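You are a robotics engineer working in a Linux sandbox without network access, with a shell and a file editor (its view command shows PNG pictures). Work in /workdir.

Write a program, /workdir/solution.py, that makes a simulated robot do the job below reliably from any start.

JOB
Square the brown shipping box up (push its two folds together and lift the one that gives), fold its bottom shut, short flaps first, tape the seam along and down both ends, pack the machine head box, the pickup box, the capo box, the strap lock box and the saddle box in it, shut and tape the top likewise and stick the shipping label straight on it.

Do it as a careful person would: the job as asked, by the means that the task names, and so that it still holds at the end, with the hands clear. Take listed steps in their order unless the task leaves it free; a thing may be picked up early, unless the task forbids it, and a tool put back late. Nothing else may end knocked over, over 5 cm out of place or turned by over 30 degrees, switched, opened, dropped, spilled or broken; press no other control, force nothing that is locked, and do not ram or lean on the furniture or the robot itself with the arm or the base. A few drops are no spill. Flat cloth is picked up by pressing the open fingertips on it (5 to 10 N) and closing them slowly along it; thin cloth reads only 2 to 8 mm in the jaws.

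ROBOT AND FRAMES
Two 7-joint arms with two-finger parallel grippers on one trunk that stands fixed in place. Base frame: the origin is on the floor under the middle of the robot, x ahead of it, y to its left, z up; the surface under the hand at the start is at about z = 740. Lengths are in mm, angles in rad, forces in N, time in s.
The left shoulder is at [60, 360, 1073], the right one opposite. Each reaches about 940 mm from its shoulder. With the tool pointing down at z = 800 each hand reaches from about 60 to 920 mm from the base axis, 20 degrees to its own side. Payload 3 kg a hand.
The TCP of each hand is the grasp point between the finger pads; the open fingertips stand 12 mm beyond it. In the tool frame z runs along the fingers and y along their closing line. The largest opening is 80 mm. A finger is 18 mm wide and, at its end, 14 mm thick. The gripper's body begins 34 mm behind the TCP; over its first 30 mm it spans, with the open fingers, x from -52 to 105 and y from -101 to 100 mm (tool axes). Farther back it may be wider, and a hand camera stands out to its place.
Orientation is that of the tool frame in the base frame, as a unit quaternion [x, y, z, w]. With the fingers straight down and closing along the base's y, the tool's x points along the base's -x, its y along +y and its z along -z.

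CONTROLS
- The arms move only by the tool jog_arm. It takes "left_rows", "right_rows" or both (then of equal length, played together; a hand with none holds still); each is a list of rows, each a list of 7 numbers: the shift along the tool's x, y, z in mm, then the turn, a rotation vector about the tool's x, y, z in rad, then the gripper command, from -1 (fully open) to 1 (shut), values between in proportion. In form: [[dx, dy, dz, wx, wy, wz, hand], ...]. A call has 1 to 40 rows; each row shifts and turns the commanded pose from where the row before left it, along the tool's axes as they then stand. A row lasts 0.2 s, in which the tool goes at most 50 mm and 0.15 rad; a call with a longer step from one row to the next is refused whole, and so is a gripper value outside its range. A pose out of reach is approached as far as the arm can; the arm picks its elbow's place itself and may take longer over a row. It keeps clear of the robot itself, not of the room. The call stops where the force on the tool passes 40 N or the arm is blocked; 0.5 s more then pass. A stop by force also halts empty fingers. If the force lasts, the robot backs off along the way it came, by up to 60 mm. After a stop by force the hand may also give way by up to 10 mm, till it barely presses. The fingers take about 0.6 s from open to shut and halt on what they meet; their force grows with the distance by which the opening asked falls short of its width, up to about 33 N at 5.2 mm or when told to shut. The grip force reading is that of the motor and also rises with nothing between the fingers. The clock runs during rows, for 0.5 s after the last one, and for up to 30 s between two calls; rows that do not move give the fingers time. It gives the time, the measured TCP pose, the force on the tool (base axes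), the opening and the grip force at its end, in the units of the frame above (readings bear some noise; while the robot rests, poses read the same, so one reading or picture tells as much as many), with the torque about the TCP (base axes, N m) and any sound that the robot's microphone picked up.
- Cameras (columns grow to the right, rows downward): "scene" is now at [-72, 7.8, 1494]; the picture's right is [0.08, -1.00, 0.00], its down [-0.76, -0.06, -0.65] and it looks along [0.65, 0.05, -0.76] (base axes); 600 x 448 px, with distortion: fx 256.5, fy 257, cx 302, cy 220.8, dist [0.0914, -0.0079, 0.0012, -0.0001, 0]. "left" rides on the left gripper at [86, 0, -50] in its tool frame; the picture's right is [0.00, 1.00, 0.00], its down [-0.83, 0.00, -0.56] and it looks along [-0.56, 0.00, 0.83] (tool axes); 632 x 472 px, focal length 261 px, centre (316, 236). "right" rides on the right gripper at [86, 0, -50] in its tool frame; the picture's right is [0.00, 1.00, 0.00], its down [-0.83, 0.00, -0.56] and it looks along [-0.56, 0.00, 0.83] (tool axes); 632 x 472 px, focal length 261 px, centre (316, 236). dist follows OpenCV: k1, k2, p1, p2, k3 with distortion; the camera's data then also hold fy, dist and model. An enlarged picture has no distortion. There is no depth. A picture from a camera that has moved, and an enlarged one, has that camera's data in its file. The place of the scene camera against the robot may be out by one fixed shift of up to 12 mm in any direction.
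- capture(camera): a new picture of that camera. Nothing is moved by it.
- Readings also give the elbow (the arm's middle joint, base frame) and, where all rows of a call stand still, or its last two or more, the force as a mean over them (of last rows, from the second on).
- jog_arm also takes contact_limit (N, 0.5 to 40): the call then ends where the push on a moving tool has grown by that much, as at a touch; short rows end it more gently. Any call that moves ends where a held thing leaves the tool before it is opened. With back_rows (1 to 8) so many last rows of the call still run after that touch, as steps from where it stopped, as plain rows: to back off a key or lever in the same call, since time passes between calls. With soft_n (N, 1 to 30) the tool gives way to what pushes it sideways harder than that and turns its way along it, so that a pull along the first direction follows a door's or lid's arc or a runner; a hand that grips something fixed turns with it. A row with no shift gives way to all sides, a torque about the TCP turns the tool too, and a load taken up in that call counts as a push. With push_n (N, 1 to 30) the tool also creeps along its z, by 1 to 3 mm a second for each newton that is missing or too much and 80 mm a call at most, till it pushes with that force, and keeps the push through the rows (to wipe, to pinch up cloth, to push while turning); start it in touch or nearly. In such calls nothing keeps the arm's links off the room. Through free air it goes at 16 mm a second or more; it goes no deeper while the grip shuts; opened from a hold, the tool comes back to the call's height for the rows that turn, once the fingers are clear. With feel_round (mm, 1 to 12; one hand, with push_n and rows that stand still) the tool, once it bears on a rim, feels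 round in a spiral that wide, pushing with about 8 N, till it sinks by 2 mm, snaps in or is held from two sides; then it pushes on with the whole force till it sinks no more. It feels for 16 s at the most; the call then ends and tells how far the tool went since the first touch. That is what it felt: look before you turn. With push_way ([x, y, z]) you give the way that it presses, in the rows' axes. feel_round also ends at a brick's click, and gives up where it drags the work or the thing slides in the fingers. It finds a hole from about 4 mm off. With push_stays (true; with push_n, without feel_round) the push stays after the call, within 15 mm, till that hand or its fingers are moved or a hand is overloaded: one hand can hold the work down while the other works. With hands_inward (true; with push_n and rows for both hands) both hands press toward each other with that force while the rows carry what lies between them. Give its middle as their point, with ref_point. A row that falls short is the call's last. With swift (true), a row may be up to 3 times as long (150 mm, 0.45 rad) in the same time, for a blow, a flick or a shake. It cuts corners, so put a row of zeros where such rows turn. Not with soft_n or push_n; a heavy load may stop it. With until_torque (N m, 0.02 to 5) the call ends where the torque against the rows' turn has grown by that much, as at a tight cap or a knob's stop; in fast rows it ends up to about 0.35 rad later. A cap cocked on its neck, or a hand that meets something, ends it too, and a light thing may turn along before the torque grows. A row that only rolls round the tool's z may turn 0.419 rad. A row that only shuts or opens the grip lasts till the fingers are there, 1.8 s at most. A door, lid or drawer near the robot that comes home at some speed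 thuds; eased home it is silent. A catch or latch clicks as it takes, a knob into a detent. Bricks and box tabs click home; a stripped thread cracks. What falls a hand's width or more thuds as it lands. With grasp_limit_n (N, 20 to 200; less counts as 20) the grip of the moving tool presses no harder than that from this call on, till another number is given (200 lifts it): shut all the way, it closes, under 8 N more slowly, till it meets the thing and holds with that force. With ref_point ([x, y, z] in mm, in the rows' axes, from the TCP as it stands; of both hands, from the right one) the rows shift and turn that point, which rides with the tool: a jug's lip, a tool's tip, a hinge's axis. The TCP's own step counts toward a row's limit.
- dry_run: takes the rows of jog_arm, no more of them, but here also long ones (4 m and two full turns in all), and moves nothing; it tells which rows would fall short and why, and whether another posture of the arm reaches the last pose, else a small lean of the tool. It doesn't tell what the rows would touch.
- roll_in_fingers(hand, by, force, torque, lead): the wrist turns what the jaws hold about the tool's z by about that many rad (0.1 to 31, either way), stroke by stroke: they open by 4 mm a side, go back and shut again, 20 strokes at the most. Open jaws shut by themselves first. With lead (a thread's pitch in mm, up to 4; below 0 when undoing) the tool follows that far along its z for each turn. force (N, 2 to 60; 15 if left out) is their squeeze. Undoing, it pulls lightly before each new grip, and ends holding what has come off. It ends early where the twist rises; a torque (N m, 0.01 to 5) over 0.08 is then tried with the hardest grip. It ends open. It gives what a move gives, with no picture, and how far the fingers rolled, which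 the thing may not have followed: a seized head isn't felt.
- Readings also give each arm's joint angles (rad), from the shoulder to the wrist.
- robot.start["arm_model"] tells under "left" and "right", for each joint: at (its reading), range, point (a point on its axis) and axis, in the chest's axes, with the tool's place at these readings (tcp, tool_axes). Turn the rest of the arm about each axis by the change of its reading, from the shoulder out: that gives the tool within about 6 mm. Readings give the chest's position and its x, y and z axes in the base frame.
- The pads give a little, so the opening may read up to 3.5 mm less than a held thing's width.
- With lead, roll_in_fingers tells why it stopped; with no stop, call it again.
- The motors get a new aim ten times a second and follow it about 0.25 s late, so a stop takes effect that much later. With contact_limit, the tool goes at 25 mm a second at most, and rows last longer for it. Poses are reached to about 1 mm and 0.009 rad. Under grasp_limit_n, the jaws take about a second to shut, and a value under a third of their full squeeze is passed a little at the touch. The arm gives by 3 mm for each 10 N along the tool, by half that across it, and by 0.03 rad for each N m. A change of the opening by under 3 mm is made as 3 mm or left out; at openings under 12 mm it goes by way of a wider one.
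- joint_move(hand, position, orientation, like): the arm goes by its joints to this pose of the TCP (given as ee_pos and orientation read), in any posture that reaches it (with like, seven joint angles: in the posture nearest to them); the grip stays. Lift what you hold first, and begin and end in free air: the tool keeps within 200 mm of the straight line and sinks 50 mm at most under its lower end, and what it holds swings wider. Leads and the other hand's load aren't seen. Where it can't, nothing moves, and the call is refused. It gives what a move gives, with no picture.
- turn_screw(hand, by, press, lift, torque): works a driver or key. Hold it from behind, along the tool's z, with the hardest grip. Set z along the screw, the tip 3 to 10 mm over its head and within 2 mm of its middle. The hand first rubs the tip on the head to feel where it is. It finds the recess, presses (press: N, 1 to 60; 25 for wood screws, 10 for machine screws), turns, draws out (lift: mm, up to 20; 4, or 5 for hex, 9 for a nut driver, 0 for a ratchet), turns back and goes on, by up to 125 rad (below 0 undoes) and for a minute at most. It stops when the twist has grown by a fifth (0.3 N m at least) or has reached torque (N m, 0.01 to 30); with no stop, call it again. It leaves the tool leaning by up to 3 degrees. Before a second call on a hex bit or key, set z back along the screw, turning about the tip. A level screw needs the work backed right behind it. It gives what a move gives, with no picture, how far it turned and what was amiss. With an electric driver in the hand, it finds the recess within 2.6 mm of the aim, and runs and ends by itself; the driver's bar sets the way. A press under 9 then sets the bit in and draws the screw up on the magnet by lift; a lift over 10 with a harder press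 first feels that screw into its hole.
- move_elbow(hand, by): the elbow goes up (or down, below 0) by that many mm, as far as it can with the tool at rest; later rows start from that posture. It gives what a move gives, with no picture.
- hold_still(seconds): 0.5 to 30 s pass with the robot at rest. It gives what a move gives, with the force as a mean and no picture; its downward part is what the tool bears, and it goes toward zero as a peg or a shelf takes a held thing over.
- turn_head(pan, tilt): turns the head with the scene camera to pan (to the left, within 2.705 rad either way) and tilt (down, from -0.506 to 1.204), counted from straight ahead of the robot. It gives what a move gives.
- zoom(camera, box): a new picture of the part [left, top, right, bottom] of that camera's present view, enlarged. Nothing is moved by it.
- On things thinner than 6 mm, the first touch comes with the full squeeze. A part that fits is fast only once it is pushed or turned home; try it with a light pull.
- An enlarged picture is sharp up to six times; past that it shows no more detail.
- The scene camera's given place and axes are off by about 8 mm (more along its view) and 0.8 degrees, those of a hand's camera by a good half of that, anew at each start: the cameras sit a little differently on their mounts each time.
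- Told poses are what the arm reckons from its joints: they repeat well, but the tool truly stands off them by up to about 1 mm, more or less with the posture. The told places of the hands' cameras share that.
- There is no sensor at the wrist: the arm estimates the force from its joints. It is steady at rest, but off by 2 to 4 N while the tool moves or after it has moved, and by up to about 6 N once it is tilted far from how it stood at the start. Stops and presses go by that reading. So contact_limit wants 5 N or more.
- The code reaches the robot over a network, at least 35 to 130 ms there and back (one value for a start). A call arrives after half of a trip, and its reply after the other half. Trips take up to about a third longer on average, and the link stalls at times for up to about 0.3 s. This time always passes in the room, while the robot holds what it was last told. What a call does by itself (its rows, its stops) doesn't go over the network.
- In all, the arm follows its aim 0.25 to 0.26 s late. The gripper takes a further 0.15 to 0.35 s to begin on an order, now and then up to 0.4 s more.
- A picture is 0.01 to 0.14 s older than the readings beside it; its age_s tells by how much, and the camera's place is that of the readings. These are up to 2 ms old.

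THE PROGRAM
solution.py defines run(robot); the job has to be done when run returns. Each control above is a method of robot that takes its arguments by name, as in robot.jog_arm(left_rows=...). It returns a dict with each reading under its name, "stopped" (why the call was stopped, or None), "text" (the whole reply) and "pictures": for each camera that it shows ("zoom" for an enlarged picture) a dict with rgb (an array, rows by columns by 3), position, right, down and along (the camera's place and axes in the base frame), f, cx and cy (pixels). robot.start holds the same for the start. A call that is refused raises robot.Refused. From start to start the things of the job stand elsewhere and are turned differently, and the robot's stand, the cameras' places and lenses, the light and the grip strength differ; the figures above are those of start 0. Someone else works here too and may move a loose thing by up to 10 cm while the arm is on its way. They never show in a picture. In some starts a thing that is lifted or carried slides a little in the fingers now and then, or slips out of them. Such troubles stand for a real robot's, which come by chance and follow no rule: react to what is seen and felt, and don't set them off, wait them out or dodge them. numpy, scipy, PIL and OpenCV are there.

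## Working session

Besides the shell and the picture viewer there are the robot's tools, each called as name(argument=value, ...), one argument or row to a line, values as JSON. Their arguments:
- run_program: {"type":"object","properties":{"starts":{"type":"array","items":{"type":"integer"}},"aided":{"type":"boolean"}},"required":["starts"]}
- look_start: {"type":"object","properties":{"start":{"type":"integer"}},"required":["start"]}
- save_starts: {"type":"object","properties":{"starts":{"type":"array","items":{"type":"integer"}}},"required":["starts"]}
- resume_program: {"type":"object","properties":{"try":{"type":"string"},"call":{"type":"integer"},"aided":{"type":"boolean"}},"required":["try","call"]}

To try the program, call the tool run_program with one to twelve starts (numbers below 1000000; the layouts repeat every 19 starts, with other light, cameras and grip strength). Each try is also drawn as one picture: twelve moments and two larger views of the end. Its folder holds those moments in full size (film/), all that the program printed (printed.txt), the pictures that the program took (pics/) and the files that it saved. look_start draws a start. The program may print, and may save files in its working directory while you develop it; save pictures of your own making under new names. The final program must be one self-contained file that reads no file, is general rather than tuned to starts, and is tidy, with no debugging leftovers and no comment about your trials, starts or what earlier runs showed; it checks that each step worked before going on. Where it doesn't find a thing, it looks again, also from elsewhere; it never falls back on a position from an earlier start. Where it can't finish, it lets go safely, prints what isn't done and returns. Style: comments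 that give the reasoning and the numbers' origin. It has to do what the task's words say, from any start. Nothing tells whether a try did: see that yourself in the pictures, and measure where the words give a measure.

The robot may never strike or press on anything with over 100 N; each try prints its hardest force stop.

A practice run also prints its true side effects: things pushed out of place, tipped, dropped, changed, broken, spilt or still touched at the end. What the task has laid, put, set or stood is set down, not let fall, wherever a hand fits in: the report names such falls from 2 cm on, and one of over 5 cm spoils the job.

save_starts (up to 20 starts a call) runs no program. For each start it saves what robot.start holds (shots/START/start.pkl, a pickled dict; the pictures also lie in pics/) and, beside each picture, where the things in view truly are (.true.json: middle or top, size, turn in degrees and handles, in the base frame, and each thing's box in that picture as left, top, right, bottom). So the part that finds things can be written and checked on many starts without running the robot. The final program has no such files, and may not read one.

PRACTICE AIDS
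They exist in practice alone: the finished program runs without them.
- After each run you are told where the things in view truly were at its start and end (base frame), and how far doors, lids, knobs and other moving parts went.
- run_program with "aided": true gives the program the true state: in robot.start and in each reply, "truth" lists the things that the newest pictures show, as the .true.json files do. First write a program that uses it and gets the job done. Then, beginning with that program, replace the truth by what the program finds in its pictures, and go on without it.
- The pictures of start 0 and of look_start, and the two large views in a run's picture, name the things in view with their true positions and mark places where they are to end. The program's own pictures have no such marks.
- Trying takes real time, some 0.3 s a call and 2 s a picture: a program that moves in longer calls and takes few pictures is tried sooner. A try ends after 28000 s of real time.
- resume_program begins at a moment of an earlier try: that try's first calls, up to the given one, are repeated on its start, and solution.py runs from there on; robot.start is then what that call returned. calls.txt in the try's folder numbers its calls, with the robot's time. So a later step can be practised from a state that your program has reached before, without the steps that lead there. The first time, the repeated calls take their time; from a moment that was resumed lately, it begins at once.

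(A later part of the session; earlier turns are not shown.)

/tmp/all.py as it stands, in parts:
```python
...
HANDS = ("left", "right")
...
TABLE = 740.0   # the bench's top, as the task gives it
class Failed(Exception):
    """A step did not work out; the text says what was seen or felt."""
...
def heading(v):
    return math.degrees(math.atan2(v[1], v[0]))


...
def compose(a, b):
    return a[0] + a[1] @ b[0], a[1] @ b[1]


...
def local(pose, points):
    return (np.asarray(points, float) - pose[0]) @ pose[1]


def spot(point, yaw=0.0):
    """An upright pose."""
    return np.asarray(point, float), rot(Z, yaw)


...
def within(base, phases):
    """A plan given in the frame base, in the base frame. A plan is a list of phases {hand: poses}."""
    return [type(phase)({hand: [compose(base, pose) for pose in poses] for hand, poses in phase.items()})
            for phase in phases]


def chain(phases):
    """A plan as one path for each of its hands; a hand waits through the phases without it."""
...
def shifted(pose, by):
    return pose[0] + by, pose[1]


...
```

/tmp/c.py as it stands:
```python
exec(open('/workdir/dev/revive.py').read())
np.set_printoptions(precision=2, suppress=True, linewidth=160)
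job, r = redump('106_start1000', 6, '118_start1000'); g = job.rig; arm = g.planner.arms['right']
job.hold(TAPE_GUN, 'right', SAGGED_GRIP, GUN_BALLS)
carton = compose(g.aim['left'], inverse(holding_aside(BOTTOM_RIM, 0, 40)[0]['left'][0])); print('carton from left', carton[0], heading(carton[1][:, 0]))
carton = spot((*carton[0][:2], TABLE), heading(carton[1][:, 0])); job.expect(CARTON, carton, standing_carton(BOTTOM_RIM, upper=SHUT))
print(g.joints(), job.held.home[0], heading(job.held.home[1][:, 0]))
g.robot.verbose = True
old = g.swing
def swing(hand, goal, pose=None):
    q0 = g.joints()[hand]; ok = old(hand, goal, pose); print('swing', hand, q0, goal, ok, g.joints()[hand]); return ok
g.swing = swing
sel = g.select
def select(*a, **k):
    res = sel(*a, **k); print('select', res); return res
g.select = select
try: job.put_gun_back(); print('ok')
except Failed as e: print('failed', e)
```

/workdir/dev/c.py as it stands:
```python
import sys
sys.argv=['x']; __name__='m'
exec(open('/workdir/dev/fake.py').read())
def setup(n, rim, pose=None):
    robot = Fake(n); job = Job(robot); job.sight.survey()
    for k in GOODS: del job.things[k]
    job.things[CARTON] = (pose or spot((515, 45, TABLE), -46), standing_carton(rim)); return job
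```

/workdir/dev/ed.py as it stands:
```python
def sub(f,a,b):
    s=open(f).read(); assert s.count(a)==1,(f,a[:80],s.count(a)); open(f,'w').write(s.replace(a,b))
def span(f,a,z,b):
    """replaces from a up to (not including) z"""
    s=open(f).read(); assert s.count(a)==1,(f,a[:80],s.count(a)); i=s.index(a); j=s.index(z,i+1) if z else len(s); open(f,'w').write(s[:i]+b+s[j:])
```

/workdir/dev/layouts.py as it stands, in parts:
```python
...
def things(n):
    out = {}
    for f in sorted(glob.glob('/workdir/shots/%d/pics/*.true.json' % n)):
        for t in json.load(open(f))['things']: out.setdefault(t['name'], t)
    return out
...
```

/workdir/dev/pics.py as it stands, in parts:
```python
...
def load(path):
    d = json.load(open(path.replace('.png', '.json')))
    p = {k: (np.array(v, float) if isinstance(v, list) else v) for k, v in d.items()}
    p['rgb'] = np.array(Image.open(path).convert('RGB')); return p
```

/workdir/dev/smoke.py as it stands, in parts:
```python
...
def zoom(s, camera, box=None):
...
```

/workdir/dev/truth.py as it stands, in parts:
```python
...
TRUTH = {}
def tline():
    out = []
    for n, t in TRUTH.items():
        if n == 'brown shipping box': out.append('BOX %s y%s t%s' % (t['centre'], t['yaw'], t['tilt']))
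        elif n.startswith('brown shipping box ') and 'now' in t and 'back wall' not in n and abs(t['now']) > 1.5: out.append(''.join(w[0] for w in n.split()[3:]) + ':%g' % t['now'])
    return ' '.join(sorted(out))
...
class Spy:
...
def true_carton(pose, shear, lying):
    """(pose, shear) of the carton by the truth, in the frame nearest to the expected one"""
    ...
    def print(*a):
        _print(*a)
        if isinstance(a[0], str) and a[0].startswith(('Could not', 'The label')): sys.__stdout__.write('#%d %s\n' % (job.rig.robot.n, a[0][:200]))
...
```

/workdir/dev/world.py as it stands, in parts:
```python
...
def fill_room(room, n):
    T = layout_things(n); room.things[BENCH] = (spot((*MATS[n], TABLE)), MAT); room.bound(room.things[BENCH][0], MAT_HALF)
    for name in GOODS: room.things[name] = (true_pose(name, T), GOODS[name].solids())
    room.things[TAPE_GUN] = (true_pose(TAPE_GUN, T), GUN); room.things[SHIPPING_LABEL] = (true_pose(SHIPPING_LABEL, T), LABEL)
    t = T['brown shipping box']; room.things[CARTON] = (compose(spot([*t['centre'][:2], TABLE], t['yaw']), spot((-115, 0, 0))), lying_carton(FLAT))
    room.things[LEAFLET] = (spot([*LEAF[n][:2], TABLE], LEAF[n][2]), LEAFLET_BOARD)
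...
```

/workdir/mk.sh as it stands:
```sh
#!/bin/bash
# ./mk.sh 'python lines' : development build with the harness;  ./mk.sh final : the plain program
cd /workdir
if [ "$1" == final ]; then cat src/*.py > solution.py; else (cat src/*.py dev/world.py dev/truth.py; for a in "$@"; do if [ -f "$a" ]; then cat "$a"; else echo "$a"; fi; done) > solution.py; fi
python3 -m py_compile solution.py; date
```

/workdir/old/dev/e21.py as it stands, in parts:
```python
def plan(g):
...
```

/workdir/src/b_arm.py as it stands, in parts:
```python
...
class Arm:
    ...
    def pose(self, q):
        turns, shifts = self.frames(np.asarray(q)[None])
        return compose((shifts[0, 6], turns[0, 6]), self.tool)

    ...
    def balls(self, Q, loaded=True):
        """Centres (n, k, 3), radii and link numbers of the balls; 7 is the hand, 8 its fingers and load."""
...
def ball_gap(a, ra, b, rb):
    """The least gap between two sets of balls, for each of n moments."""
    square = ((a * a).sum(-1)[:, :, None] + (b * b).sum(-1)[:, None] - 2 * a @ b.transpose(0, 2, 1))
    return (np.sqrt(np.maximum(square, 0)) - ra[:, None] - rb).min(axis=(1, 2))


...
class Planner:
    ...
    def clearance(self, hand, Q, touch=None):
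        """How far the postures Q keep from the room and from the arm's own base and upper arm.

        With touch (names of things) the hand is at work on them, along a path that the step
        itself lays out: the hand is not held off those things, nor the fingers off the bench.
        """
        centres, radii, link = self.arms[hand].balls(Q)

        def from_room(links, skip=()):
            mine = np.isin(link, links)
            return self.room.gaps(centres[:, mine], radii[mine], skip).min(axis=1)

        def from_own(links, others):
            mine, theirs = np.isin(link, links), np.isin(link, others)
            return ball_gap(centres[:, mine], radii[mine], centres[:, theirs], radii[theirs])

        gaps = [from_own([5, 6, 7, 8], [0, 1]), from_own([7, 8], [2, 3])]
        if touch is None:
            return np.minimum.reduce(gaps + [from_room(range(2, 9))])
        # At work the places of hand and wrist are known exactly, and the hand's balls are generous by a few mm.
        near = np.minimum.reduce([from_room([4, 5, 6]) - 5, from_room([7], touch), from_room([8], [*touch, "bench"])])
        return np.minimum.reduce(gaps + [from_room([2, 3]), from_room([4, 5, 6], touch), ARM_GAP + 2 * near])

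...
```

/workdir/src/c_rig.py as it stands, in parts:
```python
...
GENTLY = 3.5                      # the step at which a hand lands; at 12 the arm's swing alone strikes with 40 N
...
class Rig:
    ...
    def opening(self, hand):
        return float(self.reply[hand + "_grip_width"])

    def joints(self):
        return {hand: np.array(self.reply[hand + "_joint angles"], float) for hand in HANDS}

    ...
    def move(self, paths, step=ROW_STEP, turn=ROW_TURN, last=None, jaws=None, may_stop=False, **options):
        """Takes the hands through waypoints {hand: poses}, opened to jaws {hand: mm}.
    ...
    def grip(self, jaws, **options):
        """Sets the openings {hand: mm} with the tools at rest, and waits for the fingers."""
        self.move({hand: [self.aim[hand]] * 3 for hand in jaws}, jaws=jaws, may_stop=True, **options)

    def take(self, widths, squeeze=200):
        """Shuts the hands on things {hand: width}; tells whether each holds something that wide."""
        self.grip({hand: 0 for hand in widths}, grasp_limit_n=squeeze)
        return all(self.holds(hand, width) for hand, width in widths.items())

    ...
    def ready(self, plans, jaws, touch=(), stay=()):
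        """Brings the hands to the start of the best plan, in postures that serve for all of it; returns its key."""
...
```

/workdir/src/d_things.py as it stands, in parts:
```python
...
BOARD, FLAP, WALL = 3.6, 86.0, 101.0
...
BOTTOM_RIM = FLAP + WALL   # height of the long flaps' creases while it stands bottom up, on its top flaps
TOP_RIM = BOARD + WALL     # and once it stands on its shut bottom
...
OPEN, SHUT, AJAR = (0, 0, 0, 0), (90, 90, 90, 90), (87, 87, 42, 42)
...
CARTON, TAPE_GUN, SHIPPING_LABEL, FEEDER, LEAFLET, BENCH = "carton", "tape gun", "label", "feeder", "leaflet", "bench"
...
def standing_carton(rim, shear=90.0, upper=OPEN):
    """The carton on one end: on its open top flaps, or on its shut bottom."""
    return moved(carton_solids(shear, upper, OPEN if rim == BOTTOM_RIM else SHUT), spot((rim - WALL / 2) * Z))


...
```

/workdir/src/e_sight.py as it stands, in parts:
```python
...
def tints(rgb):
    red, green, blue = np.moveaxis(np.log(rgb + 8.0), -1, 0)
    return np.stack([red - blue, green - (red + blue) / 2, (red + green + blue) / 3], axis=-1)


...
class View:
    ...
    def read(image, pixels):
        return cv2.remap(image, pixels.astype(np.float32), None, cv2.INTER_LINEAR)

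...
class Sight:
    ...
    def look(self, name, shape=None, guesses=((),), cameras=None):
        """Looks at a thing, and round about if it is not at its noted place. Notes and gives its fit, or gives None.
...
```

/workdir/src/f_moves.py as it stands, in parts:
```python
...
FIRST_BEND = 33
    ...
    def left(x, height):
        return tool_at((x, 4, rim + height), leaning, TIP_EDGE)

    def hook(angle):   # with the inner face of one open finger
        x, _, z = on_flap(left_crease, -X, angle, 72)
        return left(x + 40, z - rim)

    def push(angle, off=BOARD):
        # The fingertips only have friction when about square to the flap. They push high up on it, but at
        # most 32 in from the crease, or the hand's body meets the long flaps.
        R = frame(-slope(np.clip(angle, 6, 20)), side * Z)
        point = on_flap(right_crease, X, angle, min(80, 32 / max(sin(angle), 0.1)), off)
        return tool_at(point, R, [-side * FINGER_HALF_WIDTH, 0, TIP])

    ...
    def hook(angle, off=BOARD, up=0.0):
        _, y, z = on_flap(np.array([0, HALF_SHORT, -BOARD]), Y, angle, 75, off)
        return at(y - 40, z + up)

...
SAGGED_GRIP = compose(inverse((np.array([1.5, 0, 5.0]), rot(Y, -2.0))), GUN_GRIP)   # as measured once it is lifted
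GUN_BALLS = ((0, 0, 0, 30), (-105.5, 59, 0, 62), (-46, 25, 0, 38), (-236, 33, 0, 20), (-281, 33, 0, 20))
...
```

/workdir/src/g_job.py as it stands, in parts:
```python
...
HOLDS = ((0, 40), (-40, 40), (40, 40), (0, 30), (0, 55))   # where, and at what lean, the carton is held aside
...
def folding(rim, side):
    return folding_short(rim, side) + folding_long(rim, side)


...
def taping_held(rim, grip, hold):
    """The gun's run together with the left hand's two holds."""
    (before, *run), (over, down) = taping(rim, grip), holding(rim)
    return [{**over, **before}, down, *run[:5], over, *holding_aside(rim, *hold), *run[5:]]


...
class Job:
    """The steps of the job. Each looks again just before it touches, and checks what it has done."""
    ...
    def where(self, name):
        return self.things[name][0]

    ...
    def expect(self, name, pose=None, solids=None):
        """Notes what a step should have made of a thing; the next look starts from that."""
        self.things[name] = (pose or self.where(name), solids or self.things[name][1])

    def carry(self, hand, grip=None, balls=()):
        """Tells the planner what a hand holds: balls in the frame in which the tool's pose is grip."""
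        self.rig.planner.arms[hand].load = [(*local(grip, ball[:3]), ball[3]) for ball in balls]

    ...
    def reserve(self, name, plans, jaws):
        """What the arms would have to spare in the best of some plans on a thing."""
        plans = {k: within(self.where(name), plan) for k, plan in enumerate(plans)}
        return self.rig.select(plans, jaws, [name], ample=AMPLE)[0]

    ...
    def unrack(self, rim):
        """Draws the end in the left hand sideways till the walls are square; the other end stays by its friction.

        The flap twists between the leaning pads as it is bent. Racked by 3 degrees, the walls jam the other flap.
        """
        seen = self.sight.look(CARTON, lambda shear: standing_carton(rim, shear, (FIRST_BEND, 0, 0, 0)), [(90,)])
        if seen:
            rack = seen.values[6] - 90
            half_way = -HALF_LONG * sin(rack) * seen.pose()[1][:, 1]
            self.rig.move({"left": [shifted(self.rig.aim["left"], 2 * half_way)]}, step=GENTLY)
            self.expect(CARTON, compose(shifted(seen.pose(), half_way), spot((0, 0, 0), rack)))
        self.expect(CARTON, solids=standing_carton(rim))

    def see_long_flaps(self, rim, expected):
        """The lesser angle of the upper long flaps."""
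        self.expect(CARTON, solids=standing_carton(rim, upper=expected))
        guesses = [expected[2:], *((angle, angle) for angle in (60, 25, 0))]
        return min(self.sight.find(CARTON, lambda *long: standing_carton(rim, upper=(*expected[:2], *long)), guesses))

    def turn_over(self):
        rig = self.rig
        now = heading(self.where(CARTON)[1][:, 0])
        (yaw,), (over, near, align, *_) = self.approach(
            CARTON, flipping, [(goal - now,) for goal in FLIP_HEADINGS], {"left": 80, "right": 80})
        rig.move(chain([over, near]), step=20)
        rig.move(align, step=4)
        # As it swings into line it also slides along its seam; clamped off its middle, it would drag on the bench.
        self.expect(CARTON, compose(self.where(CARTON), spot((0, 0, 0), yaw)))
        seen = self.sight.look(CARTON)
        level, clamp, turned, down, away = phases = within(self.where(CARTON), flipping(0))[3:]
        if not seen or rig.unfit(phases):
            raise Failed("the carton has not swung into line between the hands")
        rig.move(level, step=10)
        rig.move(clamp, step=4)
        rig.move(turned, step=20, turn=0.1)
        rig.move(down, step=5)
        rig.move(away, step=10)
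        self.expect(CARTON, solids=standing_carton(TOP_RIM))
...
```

```bash
cd /workdir && sed -n 1,40p src/b_arm.py; sed -n 381,412p src/b_arm.py; sed -n 112,160p src/c_rig.py; grep -n "def carry" -A8 src/g_job.py; cat > /tmp/a.py <<'E'
exec(open('/workdir/dev/c.py').read())
job=setup(3,TOP_RIM); job.carry('right',SAGGED_GRIP,GUN_BALLS); arm=job.rig.planner.arms['right']; print(arm.low,arm.high,np.round(arm.load))
q=job.rig.joints()['right']
for links in ([4],[5,6]):
  print(links)
  for j6 in (arm.low[5]+.05,-.3,0,.3,.6,1,1.5,2.5,3,arm.high[5]-.05):
    Q=np.tile(q,(13,1)); Q[:,5]=j6; Q[:,6]=np.linspace(arm.low[6],arm.high[6],13)
    c,r,l=arm.balls(Q); a,b=l==8,np.isin(l,links); print('%5.2f'%j6,ball_gap(c[:,a],r[a],c[:,b],r[b]).round())
E
python3 /tmp/a.py
```

```text
# ---------------------------------------------------------------- the arms' model and posture planning

# The hand in tool axes. The fingertips are 12 beyond the TCP and 18 wide; the body is a bar of
# 38 x 200; a block sits on its -x side, and the camera on a stalk on its +x side.
TIP, FINGER_HALF_WIDTH = 12.0, 9.0
HAND_BALLS = ([(0, y, z, 25) for y in (-80, -48, -16, 16, 48, 80) for z in (-57, -86)]
              + [(-36, 0, -56, 22), (-36, 0, -76, 22), (93, 0, -64, 21), (58, 0, -79, 12)])
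JOINT_MARGIN = 0.12   # rad; nearer to a limit the controller leaves the least-motion rule
ARM_GAP = 15.0        # what the arms are to keep from the room and from each other


class Arm:
    """Kinematics of one arm for many postures at once, and its shape as a set of balls."""

    def __init__(self, model, chest):
        self.at = np.array(model["at"])
        self.low, self.high = np.array(model["range"]).T
        self.points = np.array(model["point"]) + chest
        self.axes = np.array([unit(a) for a in model["axis"]])
        self.tool = (np.array(model["tcp"]) + chest,
                     Rotation.from_matrix(np.array(model["tool_axes"]).T).as_matrix())
        self.cross = np.array([np.cross(np.eye(3), a) for a in self.axes])
        shoulder, upper, elbow, wrist = self.points[[0, 2, 3, 4]]
        fore = self.axes[4] * np.sign(self.axes[4] @ (wrist - elbow))
        links = [(0, shoulder - 150 * Z, 75), (0, shoulder - 270 * Z, 90),
                 (1, shoulder + 0.45 * (upper - shoulder), 65), (2, shoulder + 0.8 * (upper - shoulder), 65),
                 (3, wrist - 300 * fore, 65), (4, wrist - 215 * fore, 62), (5, wrist, 51),
                 (5, place(self.tool, [0, 0, -232]), 52), (5, place(self.tool, [0, 0, -185]), 50),
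                 (6, place(self.tool, [0, 0, -135]), 47)]
        for side in (-1, 1):   # the joints' drums, and the forearm's bridge, taken on both sides
            links += [(1, shoulder + 70 * side * self.axes[1], 66), (2, elbow + 55 * side * self.axes[3], 60),
                      (4, wrist - 125 * fore + 60 * side * self.axes[5], 48),
                      (4, wrist + 70 * side * self.axes[5], 51), (6, place(self.tool, [0, 68 * side, -130]), 26)]
        self.links = sorted(links, key=lambda ball: ball[0])
        self.opening = 80.0
        self.load = []   # balls (x, y, z, radius in tool axes) round what the hand holds
        self.served = self.at[None]   # postures that have served for a plan; some are too rare to be drawn twice
        self.shunned = np.zeros((0, 7))   # and those that have just let one down


        if direct and free(*ends):
            return [goal]
        trees = [([ends[0]], [-1]), ([ends[1]], [-1])]
        for k in range(2500):   # two trees of free postures grow until they see each other
            (nodes, parents), (far_nodes, far_parents) = trees[k % 2], trees[1 - k % 2]
            aim = ends[0] + (ends[1] - ends[0]) * self.rng.random() + self.rng.normal(0, 0.4 + k / 1500, 7)
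            aim = np.clip(aim, arm.low + JOINT_MARGIN, arm.high - JOINT_MARGIN)
            i = int(np.argmin(np.linalg.norm(np.array(nodes) - aim, axis=1)))
            new = nodes[i] + (aim - nodes[i]) * min(1, self.rng.choice([0.2, 0.8]) / np.linalg.norm(aim - nodes[i]))
            if not free(nodes[i], new):
                continue
            nodes.append(new)
            parents.append(i)
            j = int(np.argmin(np.linalg.norm(np.array(far_nodes) - new, axis=1)))
            if free(new, far_nodes[j]):
                halves = [self.branch(nodes, parents, len(nodes) - 1), self.branch(far_nodes, far_parents, j)]
                chain = halves[k % 2][::-1] + halves[1 - k % 2]
                short, i = [], 0
                while i < len(chain) - 1:
                    i = next(j for j in range(len(chain) - 1 - (i == 0), i, -1)
                             if j == i + 1 or free(chain[i], chain[j]))
                    short.append(chain[i])
                return short
        return None

    @staticmethod
    def branch(nodes, parents, i):
        chain = []
        while i >= 0:
            chain.append(nodes[i])
            i = parents[i]
    def leg(self, hand, q, pose=None, splits=2):
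        """One joint move to the posture q; a move that the robot refuses is tried in halves."""
        p, R = pose or self.planner.arms[hand].pose(q)
        try:
            self.reply = self.robot.joint_move(hand=hand, position=p.tolist(), like=q.tolist(),
                                               orientation=Rotation.from_matrix(R).as_quat().tolist())
        except self.robot.Refused:
            return (splits > 0 and self.leg(hand, (self.joints()[hand] + q) / 2, None, splits - 1)
                    and self.leg(hand, q, pose, splits - 1))
        self.aim[hand] = self.pose(hand) if self.reply["stopped"] else (p, R)
        if self.reply["stopped"]:
            raise Failed(self.reply["stopped"])
        return True

    def swing(self, hand, goal, pose=None):
        """Goes by the joints, through free air, into the posture goal, which reaches pose; tells whether it could."""
        for attempt in range(5):
            way = self.planner.way(hand, self.joints(), goal, direct=attempt == 0)
            if way is None:
                break
            chain = [self.joints()[hand]]
            for q in way:   # short legs, so that the robot's own way is the one that was checked
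                chain += list(np.linspace(chain[-1], q, 2 + int(np.abs(q - chain[-1])[:6].max() / 1.0))[1:])
            if all(self.leg(hand, q, pose if q is chain[-1] else None) for q in chain[1:]):
                # The robot leans towards a posture of its own by some 0.1 rad, more than the longest plans allow.
                off = goal - self.joints()[hand]
                if pose and 0.03 < np.abs(off).max() < 0.4 and not self.level_elbow(hand, goal):
                    self.leg(hand, goal + off, pose, splits=0)   # asked for as much on the other side, it lands nearer
                return True
        return False

    def level_elbow(self, hand, goal):
        """With the tool at rest, takes an elbow to its height in the posture goal, if its way there is steep."""
        arm = self.planner.arms[hand]
        way = arm.elbow(goal) - arm.elbow(self.joints()[hand])
        steep = abs(way[2]) > max(2, 0.4 * np.linalg.norm(way))
        if steep:
            self.reply = self.robot.move_elbow(hand=hand, by=float(way[2]))
        return steep

    def swing_each(self, goals):
        """Takes the arms to their goals {hand: (posture, pose)}, in that order unless one is in the other's way.

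        Returns those that found no way.
        """
        waiting = list(goals)
        while hand := next((hand for hand in waiting if self.swing(hand, *goals[hand])), None):
            waiting.remove(hand)
        return waiting
78:    def carry(self, hand, grip=None, balls=()):
79-        """Tells the planner what a hand holds: balls in the frame in which the tool's pose is grip."""
80-        self.rig.planner.arms[hand].load = [(*local(grip, ball[:3]), ball[3]) for ball in balls]
81-
82-    def hold(self, name, hand, grip, balls, side=1):
83-        self.held = Held(name, hand, grip, self.dropped.pop(name, self.things.pop(name)[0]), side)
84-        self.carry(hand, grip, balls)
85-
86-    def release(self, pose=None):
[-2.9 -1.7 -2.9  0.1 -2.9 -0.6 -3.6] [2.9 1.7 2.9 3.  2.9 3.1 2.1] [[171.  33.  73.  30.]
 [ 74. -26.  30.  62.]
 [129.   8.  55.  38.]
 [-45.   0. -23.  20.]
 [-86.   0. -41.  20.]]
[4]
-0.53 [ 98. 108.  99.  99. 111. 131. 130. 127. 131. 129. 127. 116. 101.]
-0.30 [ 98. 108.  99.  99. 111. 131. 130. 127. 131. 129. 127. 116. 101.]
 0.00 [ 98. 108.  99.  99. 111. 131. 130. 127. 131. 129. 127. 116. 101.]
 0.30 [ 98. 108.  99.  99. 111. 131. 130. 127. 131. 129. 127. 116. 101.]
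 0.60 [ 98. 108.  99.  99. 111. 131. 130. 127. 131. 129. 127. 116. 101.]
 1.00 [ 98. 108.  99.  99. 111. 131. 130. 127. 131. 129. 127. 116. 101.]
 1.50 [ 98. 108.  99.  99. 111. 131. 130. 127. 131. 129. 127. 116. 101.]
 2.50 [43. 48. 42. 61. 88. 87. 71. 26. 30. 34. 58. 86. 71.]
 3.00 [-13. -25. -12.   1.  -4.  -1. -11. -47. -75. -69. -37.  -5.   5.]
 3.07 [-18. -31. -17.  -7. -17. -14. -23. -58. -88. -81. -48. -18.  -8.]
[5, 6]
-0.53 [54. 54. 54. 54. 54. 54. 54. 54. 54. 54. 54. 54. 54.]
-0.30 [54. 54. 54. 54. 54. 54. 54. 54. 54. 54. 54. 54. 54.]
 0.00 [54. 54. 54. 54. 54. 54. 54. 54. 54. 54. 54. 54. 54.]
 0.30 [54. 54. 54. 54. 54. 54. 54. 54. 54. 54. 54. 54. 54.]
 0.60 [54. 54. 54. 54. 54. 54. 54. 54. 54. 54. 54. 54. 54.]
 1.00 [54. 54. 54. 54. 54. 54. 54. 54. 54. 54. 54. 54. 54.]
 1.50 [54. 54. 54. 54. 54. 54. 54. 54. 54. 54. 54. 54. 54.]
 2.50 [54. 54. 54. 54. 54. 54. 54. 54. 54. 54. 54. 54. 54.]
 3.00 [54. 54. 54. 54. 54. 54. 54. 54. 54. 54. 54. 54. 54.]
 3.07 [54. 54. 54. 54. 54. 54. 54. 54. 54. 54. 54. 54. 54.]
```

```bash
cd /workdir && sed -n '141,200p' dev/truth.py | cut -c1-330; sed -n 10,72p src/c_rig.py; sed -n 50,66p src/g_job.py
```

```text
SOURCE = open('solution.py').read().split('\n') if os.path.exists('solution.py') else []
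def state(job):
    g = job.rig
    return plain(dict(n=g.robot.n, things=dict(job.things), wall=g.room.wall, front=g.room.front, aim=g.aim, jaws=g.jaws, load={h: g.planner.arms[h].load for h in HANDS}, layout=LAYOUT,
                      job={k: v for k, v in job.__dict__.items() if k not in ('rig', 'sight', 'things', 'room')}, sight={k: v for k, v in job.sight.__dict__.items() if k not in ('rig', 'things', 'job')},
                      start={k: v for k, v in g.robot.start.items() if k != 'truth'}, reply={k: v for k, v in g.reply.items() if k not in ('pictures', 'truth')}))
def say(*a): sys.__stdout__.write(' '.join(map(str, a)) + '\n'); print(*a)
def make(robot):
    global LAYOUT, JOB
    sys.stdout = open('trace.txt', 'w', buffering=1)
    spy = Spy(robot); first = 0
    if FROM:
        st = rich(pickle.load(open(run_dir(FROM[0]) + '/step_%02d.pkl' % FROM[1], 'rb'))); first = FROM[1]; LAYOUT = st['layout']
        spy.start = st['start']; spy.n = st['n']
    else: LAYOUT = which_layout(robot.start)
    JOB = job = Job(spy); g = job.rig
    if FROM:
        job.things.update(st['things']); g.room.wall, g.room.front, g.aim, g.jaws, g.reply = st['wall'], st['front'], st['aim'], st['jaws'], st['reply']
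        for h in HANDS: g.planner.arms[h].load = st['load'][h]; g.planner.arms[h].opening = g.opening(h)
        job.__dict__.update(st['job']); job.sight.__dict__.update(st['sight'])
        if job.gun_place is None: job.gun_place = job.where(TAPE_GUN)
        print('resumed at clock', robot.start.get('clock'), 'saved', g.reply['clock'])
    return job, first
def before(job, i): pass
_print = print
def run(robot):
    global print
    job, first = make(robot); t0 = time.time()
    def print(*a):
        _print(*a)
        if isinstance(a[0], str) and a[0].startswith(('Could not', 'The label')): sys.__stdout__.write('#%d %s\n' % (job.rig.robot.n, a[0][:200]))
    for i, step in enumerate(job.steps()):
        if i < first or i in SKIP: continue
        pickle.dump(state(job), open('step_%02d.pkl' % i, 'wb'))
        if i > UNTIL: break
        print('== step %d at call %d, clock %.0f, real %.0f: %s' % (i, job.rig.robot.n, job.rig.reply['clock'], time.time() - t0, step[0])); before(job, i)
        if not job.do(*step): say('FAILED step', i); break
    peek(job.rig, 'end')
class Rig:
    """Moves the hands along poses in the base frame and keeps the latest readings."""

    def __init__(self, robot):
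        self.robot, self.reply = robot, robot.start
        self.room = Room()
        self.planner = Planner(robot.start, self.room)
        # Rows count from the commanded pose, which under load is not the measured one.
        self.aim = {hand: self.pose(hand) for hand in HANDS}
        self.jaws = {hand: self.opening(hand) for hand in HANDS}
        self.heard = ""   # the sounds since a step last began to listen

    def pose(self, hand):
        return (np.array(self.reply[hand + "_ee_pos"], float),
                Rotation.from_quat(self.reply[hand + "_orientation"]).as_matrix())

    def force(self, hand):
        return np.array(self.reply[hand + "_contact_force"], float)

    def opening(self, hand):
        return float(self.reply[hand + "_grip_width"])

    def joints(self):
        return {hand: np.array(self.reply[hand + "_joint angles"], float) for hand in HANDS}

    def play(self, rows, **options):
        """Plays rows {hand: rows}, 40 to a call; returns why it stopped, or None."""
        for i in range(0, len(next(iter(rows.values()))), 40):
            self.reply = self.robot.jog_arm(**{hand + "_rows": r[i:i + 40] for hand, r in rows.items()}, **options)
            self.heard += self.reply.get("heard", "")
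            if self.reply["stopped"]:
                break
        return self.reply["stopped"]

    def move(self, paths, step=ROW_STEP, turn=ROW_TURN, last=None, jaws=None, may_stop=False, **options):
        """Takes the hands through waypoints {hand: poses}, opened to jaws {hand: mm}.

        step and turn are the most for one row, which lasts 0.2 s; last is the step on the last leg.
        """
        self.jaws.update(jaws or {})
        dense, _ = densify({hand: [self.aim[hand]] + p for hand, p in paths.items()}, step, turn, last)
        rows = {}
        for hand, poses in dense.items():
            self.planner.guard(hand, self.joints()[hand], poses)
            grip = float(np.clip(1 - self.jaws[hand] / 40, -1, 1))
            rows[hand] = [[*map(float, a[1].T @ (b[0] - a[0])), *map(float, turn_between(a[1], b[1])), grip]
                          for a, b in zip([self.aim[hand]] + poses, poses)]
        stopped = self.play(rows, **options)
        for hand, poses in dense.items():
            off = np.linalg.norm(poses[-1][0] - self.pose(hand)[0])
            askew = np.linalg.norm(turn_between(poses[-1][1], self.pose(hand)[1]))
            if not stopped and (off > 20 or askew > 0.15):   # more than the arm gives under 40 N
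                stopped = f"the {hand} hand fell short by {off:.0f} mm and {askew:.2f} rad"
        for hand, poses in dense.items():
            self.aim[hand] = self.pose(hand) if stopped else poses[-1]
            self.planner.arms[hand].opening = self.opening(hand)
        if stopped and not may_stop:
            raise Failed(stopped)
        return stopped

    def grip(self, jaws, **options):
        """Sets the openings {hand: mm} with the tools at rest, and waits for the fingers."""
        self.move({hand: [self.aim[hand]] * 3 for hand in jaws}, jaws=jaws, may_stop=True, **options)

class Job:
    """The steps of the job. Each looks again just before it touches, and checks what it has done."""

    def __init__(self, robot):
        self.rig = Rig(robot)
        self.sight = Sight(self.rig)
        self.room, self.things = self.rig.room, self.rig.room.things
        self.shear = FLAT
        self.work = {}     # where the carton is yet to be shut, for each height of its rim
        self.spare = 0.0   # what the arms have to spare there
        self.gun_place = None   # where the gun is within reach and out of the way
        self.goods = dict(GOODS)   # the small boxes' sizes as they lie
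        self.taped = set()   # the ends that are done, by the height of their rims
        self.held = None   # the thing in a hand
        self.dropped = {}  # where those things belong that have slipped out of one
```

save_starts(
  starts=[1025],
)

```text
shots/1025: start.pkl, pics/000_scene.true.json, pics/000_right.true.json, pics/000_left.true.json
```

```bash
cd /workdir && cat > /tmp/base.py <<'E'
def setup(robot):
    global LAYOUT, JOB
    sys.stdout = open('trace.txt', 'w', buffering=1); LAYOUT = 18
    spy = Spy(robot, 175); reply = robot.start; spy.start = pickle.load(open('/workdir/shots/1025/start.pkl', 'rb'))
    JOB = job = Job(spy); g = job.rig; fill_room(g.room, 18); g.reply = reply; g.aim = {h: g.pose(h) for h in HANDS}; g.jaws = {'left': 0, 'right': 0}
    for h in HANDS: g.planner.arms[h].opening = g.opening(h)
    def mat_of(n):
        tint = tints(cv2.blur(cv2.imread('/workdir/runs/124_start1025/pics/%03d_zoom.png' % n)[:, :, ::-1].astype(np.float32), (5, 5))).reshape(-1, 3)
        bluest = np.median(tint[tint[:, 0] <= np.percentile(tint[:, 0], 15)], axis=0)
        return np.median(tint[np.abs(tint - bluest)[:, :2].max(axis=1) < 0.07], axis=0)
    job.sight.mats.update(scene=mat_of(5), left=mat_of(30), right=mat_of(44))
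    for c, v in dict(scene=[-0.3, -3.5, 18.3, 0.2, 0.5, -0.1], left=[0.2, 1.2, -4.8, 0.2, -0.2, -0.3], right=[1.2, 1.8, 6.8, 0., 0.1, -0.1]).items(): job.sight.errors[c].values[:] = v
    job.things['saddle box'] = (spot((840, 200, TABLE), 1), job.things['saddle box'][1])
    P = spot((586, 3.5, TABLE), -54.4); job.things[CARTON] = (P, standing_carton(BOTTOM_RIM)); job.shear = 90; job.work = {BOTTOM_RIM: P, TOP_RIM: P}; job.gun_place = job.where(TAPE_GUN)
    return job, g, BOTTOM_RIM, -1
def peek(g, tag=''):
    TRUTH.clear()
    for c in ('scene', 'right'): g.robot.zoom(camera=c, box=[200, 90, 420, 290] if c == 'scene' else [0, 0, 632, 472])
    got = true_carton(JOB.where(CARTON), 90, False)
    print('      peek #%d' % g.robot.n, tag, tline(), got and ('ERR', local(JOB.where(CARTON), got[0][0])[:2], round(heading(got[0][1][:, 0]) - heading(JOB.where(CARTON)[1][:, 0]), 1)))
E
cat > /tmp/t.py <<'E'
def run(robot):
    self, rig, rim, side = setup(robot); peek(rig); PEEK[0] = True
    self.unrack(rim); peek(rig, 'noted')
    push, hook, across, inward, roll, lift, *rest = within(self.where(CARTON), folding(rim, side))[3:]
    for k in range(0, len(push['right']), 4): rig.move({'right': push['right'][k:k + 4]}, step=8)
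    rig.grip({"left": 80}); peek(rig)
    rig.move({'left': hook['left'][:3]}, step=10)
    rig.move({'left': hook['left'][3:]}, step=10)
E
grep -n "def fill_room" -A14 dev/world.py | cut -c1-200; python3 -c "
import re;s=open('src/d_things.py').read();print(re.findall(r'GOODS = .*?\n\n',s,re.S)[0])"; ./mk.sh /tmp/base.py /tmp/t.py
```

```text
16:def fill_room(room, n):
17-    T = layout_things(n); room.things[BENCH] = (spot((*MATS[n], TABLE)), MAT); room.bound(room.things[BENCH][0], MAT_HALF)
18-    for name in GOODS: room.things[name] = (true_pose(name, T), GOODS[name].solids())
19-    room.things[TAPE_GUN] = (true_pose(TAPE_GUN, T), GUN); room.things[SHIPPING_LABEL] = (true_pose(SHIPPING_LABEL, T), LABEL)
20-    t = T['brown shipping box']; room.things[CARTON] = (compose(spot([*t['centre'][:2], TABLE], t['yaw']), spot((-115, 0, 0))), lying_carton(FLAT))
21-    room.things[LEAFLET] = (spot([*LEAF[n][:2], TABLE], LEAF[n][2]), LEAFLET_BOARD)
22-def why(rig, phases, touch=(), stay=(), jaws=None, log=print, shared=None):
23-    P = rig.planner; paths = chain(phases); now = {h: q if h in stay or h in paths else PARKED[h] for h, q in rig.joints().items()}
24-    for h in HANDS: P.arms[h].opening = (jaws or {}).get(h, rig.opening(h))
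25-    ends = np.cumsum([len(next(iter(p.values()))) for p in phases]); ph = lambda leg: int(np.searchsorted(ends, leg))
26-    dense, legs = densify({h: [p[0]] + list(p) for h, p in paths.items()}, 30, 0.12); best = {}
27-    for h in paths:
28-        arm = P.arms[h]; Q = now[h][None] if h in stay else arm.postures(dense[h][0], now[h], P.rng)
29-        if not len(Q): log('     %s first pose unreachable %s' % (h, dense[h][0][0])); continue
30-        T, res = arm.follow(Q, dense[h]); cl = np.array([P.clearance(h, t, touch).min() for t in T])
GOODS = {"machine head box": SmallBox(110, 50, 38, "green"), "pickup box": SmallBox(96, 48, 36, "blue"),
         "capo box": SmallBox(90, 40, 28, "red"), "strap lock box": SmallBox(70, 42, 30, "yellow"),
         "saddle box": SmallBox(80, 44, 25, "purple")}


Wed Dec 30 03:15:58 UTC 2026
```

resume_program(
  try="runs/124_start1025",
  call=175,
  aided=true,
)

```text
start 1025: the program ran to its end; ended at 334 s after 34 calls; force stops 0; side effects: post carton left bottom is still touched; post carton right bottom is still touched; picture: runs/127_start1025/film.png
truly, at the start (base frame, mm): brown shipping box middle [600.0, 176.0, 742.0], turned -78.0 degrees; machine head box middle [629.0, 375.0, 759.0], turned -90.0 degrees; brown shipping box inside top [557.0, 166.0, 829.0], turned -78.0 degrees; pickup box middle [488.0, 454.0, 758.0], turned -96.0 degrees; capo box middle [729.0, 457.0, 754.0], turned 81.0 degrees; strap lock box middle [829.0, 322.0, 755.0], turned 127.0 degrees; saddle box middle [867.0, 141.0, 752.0], turned 34.0 degrees; shipping label middle [901.0, -388.0, 815.0], turned -92.0 degrees; brown shipping box back bottom flap middle [545.0, -12.0, 752.0], turned to 0.0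 degrees (shut 90.0, open 0.0); brown shipping box left bottom flap middle [506.0, 185.0, 749.0], turned to 0.0 degrees (shut 90.0, open 0.0); brown shipping box left wall middle [594.0, 204.0, 749.0], turned to 2.0 degrees (shut 90.0, open 0.0); brown shipping box front bottom flap middle [508.0, 156.0, 742.0], turned to 0.0 degrees (shut 90.0, open 0.0); brown shipping box back wall middle [637.0, 8.0, 752.0], turned to 178.0 degrees (shut 90.0, open 0.0); brown shipping box left top flap middle [683.0, 223.0, 749.0], turned to 0.0 degrees (shut 90.0, open 0.0); brown shipping box front top flap middle [693.0, 196.0, 742.0], turned to 0.0 degrees (shut 90.0, open 0.0)
truly, at the end (base frame, mm): brown shipping box middle [546.0, -22.0, 877.0], turned -52.0 degrees; machine head box middle [629.0, 375.0, 759.0], turned -90.0 degrees; brown shipping box inside top [615.0, 32.0, 922.0], turned -52.0 degrees; pickup box middle [488.0, 454.0, 758.0], turned -96.0 degrees; capo box middle [729.0, 457.0, 754.0], turned 81.0 degrees; strap lock box middle [829.0, 322.0, 755.0], turned 127.0 degrees; saddle box middle [840.0, 200.0, 752.0], turned 1.0 degrees; shipping label middle [901.0, -388.0, 815.0], turned -92.0 degrees; brown shipping box right bottom flap middle [663.0, -28.0, 924.0], turned to 90.2 degrees (shut 90.0, open 0.0); brown shipping box right wall middle [689.0, -64.0, 877.0], turned to 87.8 degrees (shut 90.0, open 0.0); brown shipping box left bottom flap middle [571.0, 86.0, 925.0], turned to 89.5 degrees (shut 90.0, open 0.0); brown shipping box front bottom flap middle [545.0, -23.0, 972.0], turned to -1.5 degrees (shut 90.0, open 0.0); brown shipping box back bottom flap middle [690.0, 81.0, 972.0], turned to -1.5 degrees (shut 90.0, open 0.0);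 brown shipping box back wall middle [689.0, 80.0, 877.0], turned to 92.2 degrees (shut 90.0, open 0.0); brown shipping box left wall middle [546.0, 122.0, 877.0], turned to 87.8 degrees (shut 90.0, open 0.0); brown shipping box front top flap middle [546.0, -21.0, 783.0], turned to 1.1 degrees (shut 90.0, open 0.0)
truly, parts that move: brown shipping box back bottom flap turns from 90 (shut) to 0 (open) degrees: 0 at the start, -9.3 to 0 on the way, -1.5 at the end; brown shipping box left bottom flap turns from 90 (shut) to 0 (open) degrees: 0 at the start, -0.1 to 89.5 on the way, 89.5 at the end; brown shipping box left wall turns from 90 (shut) to 0 (open) degrees: 2 at the start, 2 to 99.3 on the way, 87.8 at the end; brown shipping box front bottom flap turns from 90 (shut) to 0 (open) degrees: 0 at the start, -3.5 to 0.1 on the way, -1.5 at the end; brown shipping box back wall turns from 90 (shut) to 0 (open) degrees: 178 at the start, 80.7 to 178 on the way, 92.2 at the end; brown shipping box left top flap turns from 90 (shut) to 0 (open) degrees: 0 at the start, -0.8 to 0 on the way, -0.8 at the end; brown shipping box front top flap turns from 90 (shut) to 0 (open) degrees: 0 at the start, 0 to 1.8 on the way, 1.1 at the end; brown shipping box back top flap turns from 90 (shut) to 0 (open) degrees: 0 at the start, 0 to 0.6 on the way, 0.3 at the end
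```

```bash
cd /workdir && ./mk.sh final; cat runs/126_start1025/trace.txt | cut -c1-200
```

```text
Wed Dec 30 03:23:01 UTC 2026cat: runs/126_start1025/trace.txt: No such file or directory
```

```bash
cd /workdir && cat runs/127_start1025/trace.txt | cut -c1-200
```

```text
      peek #177  BOX [531.0, -39.0, 877.0] y-44.0 t90 fbf:-3.5 lbf:31.4 lw:80.3 rw:80.3 ('ERR', array([ 1.2, 18.3]), 10.4)
   look #180 carton slr share 0.80 of 2059 moved [-1.1 17.7] 9.5 [80.6] ERR [2.4 0.2] 0.9 BOX [531.0, -39.0, 877.0] y-44.0 t90 fbf:-3.5 lbf:31.4 lw:80.3 rw:80.3 3s
   314 #181 self.move({"left": [shifted(self.a l F[ 0.1 -1.   1.2] d[-0.6 -0.1 -0.3] T-0.31 w3.5
      peek #183  BOX [545.0, -21.0, 878.0] y-52.0 t90 lbf:31.8 lw:88 rw:88 ('ERR', array([ 0.2, 22.7]), -7.1)
      peek #185 noted BOX [545.0, -22.0, 878.0] y-52.0 t90 lbf:31.8 lw:88 rw:88 ('ERR', array([0.4, 3.3]), 2.4)
   317 #186 for k in range(0, len(push['right' r F[3.2 0.6 1.5] d[ 1.7 -0.9  0.5] T-0.38 w0.0
      peek #188  BOX [544.0, -19.0, 878.0] y-52.0 t90 lbf:32.8 lw:87.3 rbf:14.9 rw:87.3 ('ERR', array([-1.6,  4.2]), 2.4)
   320 #189 for k in range(0, len(push['right' r F[ 0.4 -0.5  8.2] d[ 1.4 -0.2  3.2] T-0.19 w0.0
      peek #191  BOX [544.0, -19.0, 878.0] y-52.0 t90 lbf:32.7 lw:87 rbf:35.3 rw:87 ('ERR', array([-1.1,  4.2]), 2.4)
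   322 #192 for k in range(0, len(push['right' r F[0.3 1.6 9.7] d[0.5 1.9 4.2] T-0.19 w0.0
      peek #194  BOX [544.0, -19.0, 878.0] y-52.0 t90 lbf:32.4 lw:87 rbf:56.9 rw:87 ('ERR', array([-1.1,  4.2]), 2.4)
   323 #195 for k in range(0, len(push['right' r F[ 2.1  0.3 11.7] d[1.8 0.3 5.3] T-0.31 w0.0
      peek #197  BOX [544.0, -19.0, 877.0] y-52.0 t90 bbf:-1.8 lbf:32.8 lw:87.3 rbf:73.8 rw:87.3 ('ERR', array([-1.6,  4.2]), 2.4)
   325 #198 for k in range(0, len(push['right' r F[-0.2  1.4 13.1] d[2.3 0.6 5.9] T-0.53 w0.0
      peek #200  BOX [544.0, -19.0, 878.0] y-52.0 t90 bbf:-1.7 lbf:32.7 lw:87.5 rbf:78.9 rw:87.5 ('ERR', array([-1.9,  4.2]), 2.4)
   327 #201 grip({"left": 80}); peek(rig)      l F[ 1.  -0.9 -0.2] d[-0.9  0.1 -0.2] T0.07 w79.9 | r F[ 0.7  0.6 12.5] d[1.9 0.9 4.8] T-0.49 w0.0
      peek #203  BOX [544.0, -19.0, 877.0] y-52.0 t90 bbf:-1.7 lbf:16.5 lw:87.5 rbf:80.2 rw:87.5 ('ERR', array([-1.9,  4.2]), 2.4)
   330 #204 move({'left': hook['left'][:3]}, s l F[-0.2  2.2  0.2] d[-0.8  0.7 -1. ] T-0.05 w79.9 | r F[ 0.8  2.4 10. ] d[1.8 0.9 4.4] T-0.21 w0.0
      peek #206  BOX [544.0, -19.0, 877.0] y-52.0 t90 bbf:-1.6 lbf:25 lw:87.6 rbf:81.1 rw:87.6 ('ERR', array([-2. ,  4.2]), 2.4)
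   333 #207 move({'left': hook['left'][3:]}, s l F[-0.8  0.6  5.4] d[ 0.1 -1.   1.9] T0.02 w79.7
      peek #209  BOX [546.0, -22.0, 877.0] y-52.0 t90 lbf:89.5 lw:87.8 rbf:90.2 rw:87.8 ('ERR', array([1.3, 4.1]), 2.4)
```

```bash
cd /workdir && PYTHONPATH=dev python3 - <<'E'
from ed import *
sub('src/g_job.py','''        self.unrack(rim)
        push, hook, across, inward, roll, lift, *rest = within(self.where(CARTON), folding(rim, side))[3:]
        rig.move(push, step=8)
        rig.grip({"left": 80})
        rig.move(hook, step=10)
        rig.move(across, step=25, jaws={"right": 40})
        rig.move(inward, step=15)
        if not rig.take({"right": BOARD}):
            raise Failed("the long flap is not in the fingers")
        rig.move(roll, step=10, turn=0.06)
        rig.move(lift, step=25)
        self.expect(CARTON, solids=standing_carton(rim, upper=(85, 85, 0, 0)))
        rig.ready(''','''        self.unrack(rim)
        _, down, _, push, hook, across, *_ = within(self.where(CARTON), folding(rim, side))
        rig.move({"right": down["right"] + push["right"]}, step=8)
        rig.grip({"left": 80})
        rig.move(hook, step=10)
        rig.move(across, step=25, jaws={"right": 40})
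        self.expect(CARTON, solids=standing_carton(rim, upper=(85, 85, 0, 0)))
        roll, lift, *rest = self.take_long_flap(folding(rim, side)[4:])
        rig.move(roll, step=10, turn=0.06)
        rig.move(lift, step=25)
        rig.ready(''')
sub('src/g_job.py','''jam the other flap.
        """
        seen = self.sight.look(CARTON, lambda shear: standing_carton(rim, shear, (FIRST_BEND, 0, 0, 0)), [(90,)])
        if seen:
            rack = seen.values[6] - 90
''','''jam the other flap.
        A draw leaves about a quarter of the rack, so a long one is followed by another.
        """
        def shape(shear):
            return standing_carton(rim, shear, (FIRST_BEND, 0, 0, 0))

        for _ in range(3):
            seen = self.sight.look(CARTON, shape, [(90,)])
            if not seen:
                break
            rack = seen.values[6] - 90
''')
sub('src/g_job.py','''spot((0, 0, 0), rack)))
        self.expect(CARTON, solids=standing_carton(rim))
''','''spot((0, 0, 0), rack)))
            if abs(rack) < 4:
                break
        self.expect(CARTON, solids=standing_carton(rim))

    def take_long_flap(self, plan):
        """Takes the near long flap by its end, while the left hand holds the short ones down; gives the phases left.

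        The push may have shoved the carton from under that hand. After a miss it is set on the middle anew,
        and as that drags the carton a little, the right hand's way comes from a further look.
        """
        rig = self.rig
        for _ in range(3):
            _, across, inward, *rest = within(self.where(CARTON), plan)
            before = {"right": across["right"][-1:]}
            rig.move(chain([before, inward]), step=15)
            if rig.take({"right": BOARD}):
                return rest
            rig.grip({"right": 40})
            rig.move(before)
            if not self.sight.look(CARTON):
                break
            middle = compose(self.where(CARTON), plan[0]["left"][-1])
            rig.move({"left": [shifted(rig.aim["left"], 30 * Z), shifted(middle, 30 * Z), middle]}, step=10)
            self.sight.look(CARTON)
        raise Failed("the long flap is not in the fingers")
''')
sub('src/b_arm.py','''        if touch is None:
            return np.minimum.reduce(gaps + [from_room(range(2, 9))])
''','''        if touch is None:   # with the wrist folded, a long load reaches the forearm too
            return np.minimum.reduce(gaps + [from_own([8], [4]), from_room(range(2, 9))])
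''')
E
cat > /tmp/t.py <<'E'
def run(robot):
    self, rig, rim, side = setup(robot); rig.robot.n = 185; rig.jaws = {'left': 80, 'right': 0}
    self.things[CARTON] = (spot((614.2, 25.5, TABLE), -54.4), standing_carton(rim, upper=(85, 85, 0, 0))); peek(rig); PEEK[0] = True
    rig.aim['left'] = shifted(rig.aim['left'], -2 * Z)
    rig.grip({'right': 40})
    roll, lift, *rest = self.take_long_flap(folding(rim, side)[4:])
    rig.move(roll, step=10, turn=0.06)
    rig.move(lift, step=25); PEEK[0] = False
    rig.ready({0: rest}, {}, [CARTON], stay=["right"])
    _, down, hook, leave, flat, away = rest
    rig.move(down, step=20)
    rig.move(hook, step=8)
    rig.grip({"right": 12})
    rig.move(leave, step=15)
    rig.move(flat, step=10, last=GENTLY)
    rig.move(away, step=20)
    print(self.see_long_flaps(rim, AJAR))
    self.sight.look(TAPE_GUN); self.gun_place = self.where(TAPE_GUN)
    for goal in (lambda: self.reserve(CARTON, [taping_held(rim, SAGGED_GRIP, h) for h in HOLDS], {'left': 80}),):
        self.carry('right', SAGGED_GRIP, GUN_BALLS); print('taping reserve', goal()); self.carry('right')
E
./mk.sh /tmp/base.py /tmp/t.py && python3 -c "
exec(open('dev/c.py').read())
job=setup(3,TOP_RIM); arm=job.rig.planner.arms['right']; q=job.rig.joints()['right']
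for w in (0,80):
  arm.opening=w
  Q=np.tile(q,(13,1)); Q[:,5]=3.0; Q[:,6]=np.linspace(arm.low[6],arm.high[6],13); c,r,l=arm.balls(Q); print(ball_gap(c[:,l==8],r[l==8],c[:,l==4],r[l==4]).round())
"
```

```text
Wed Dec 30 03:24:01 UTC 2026
[40. 45. 40. 36. 34. 34. 37. 42. 44. 39. 35. 33. 35.]
[31. 53. 34. 11. -4. -1. 17. 40. 47. 24.  3. -5.  5.]
```

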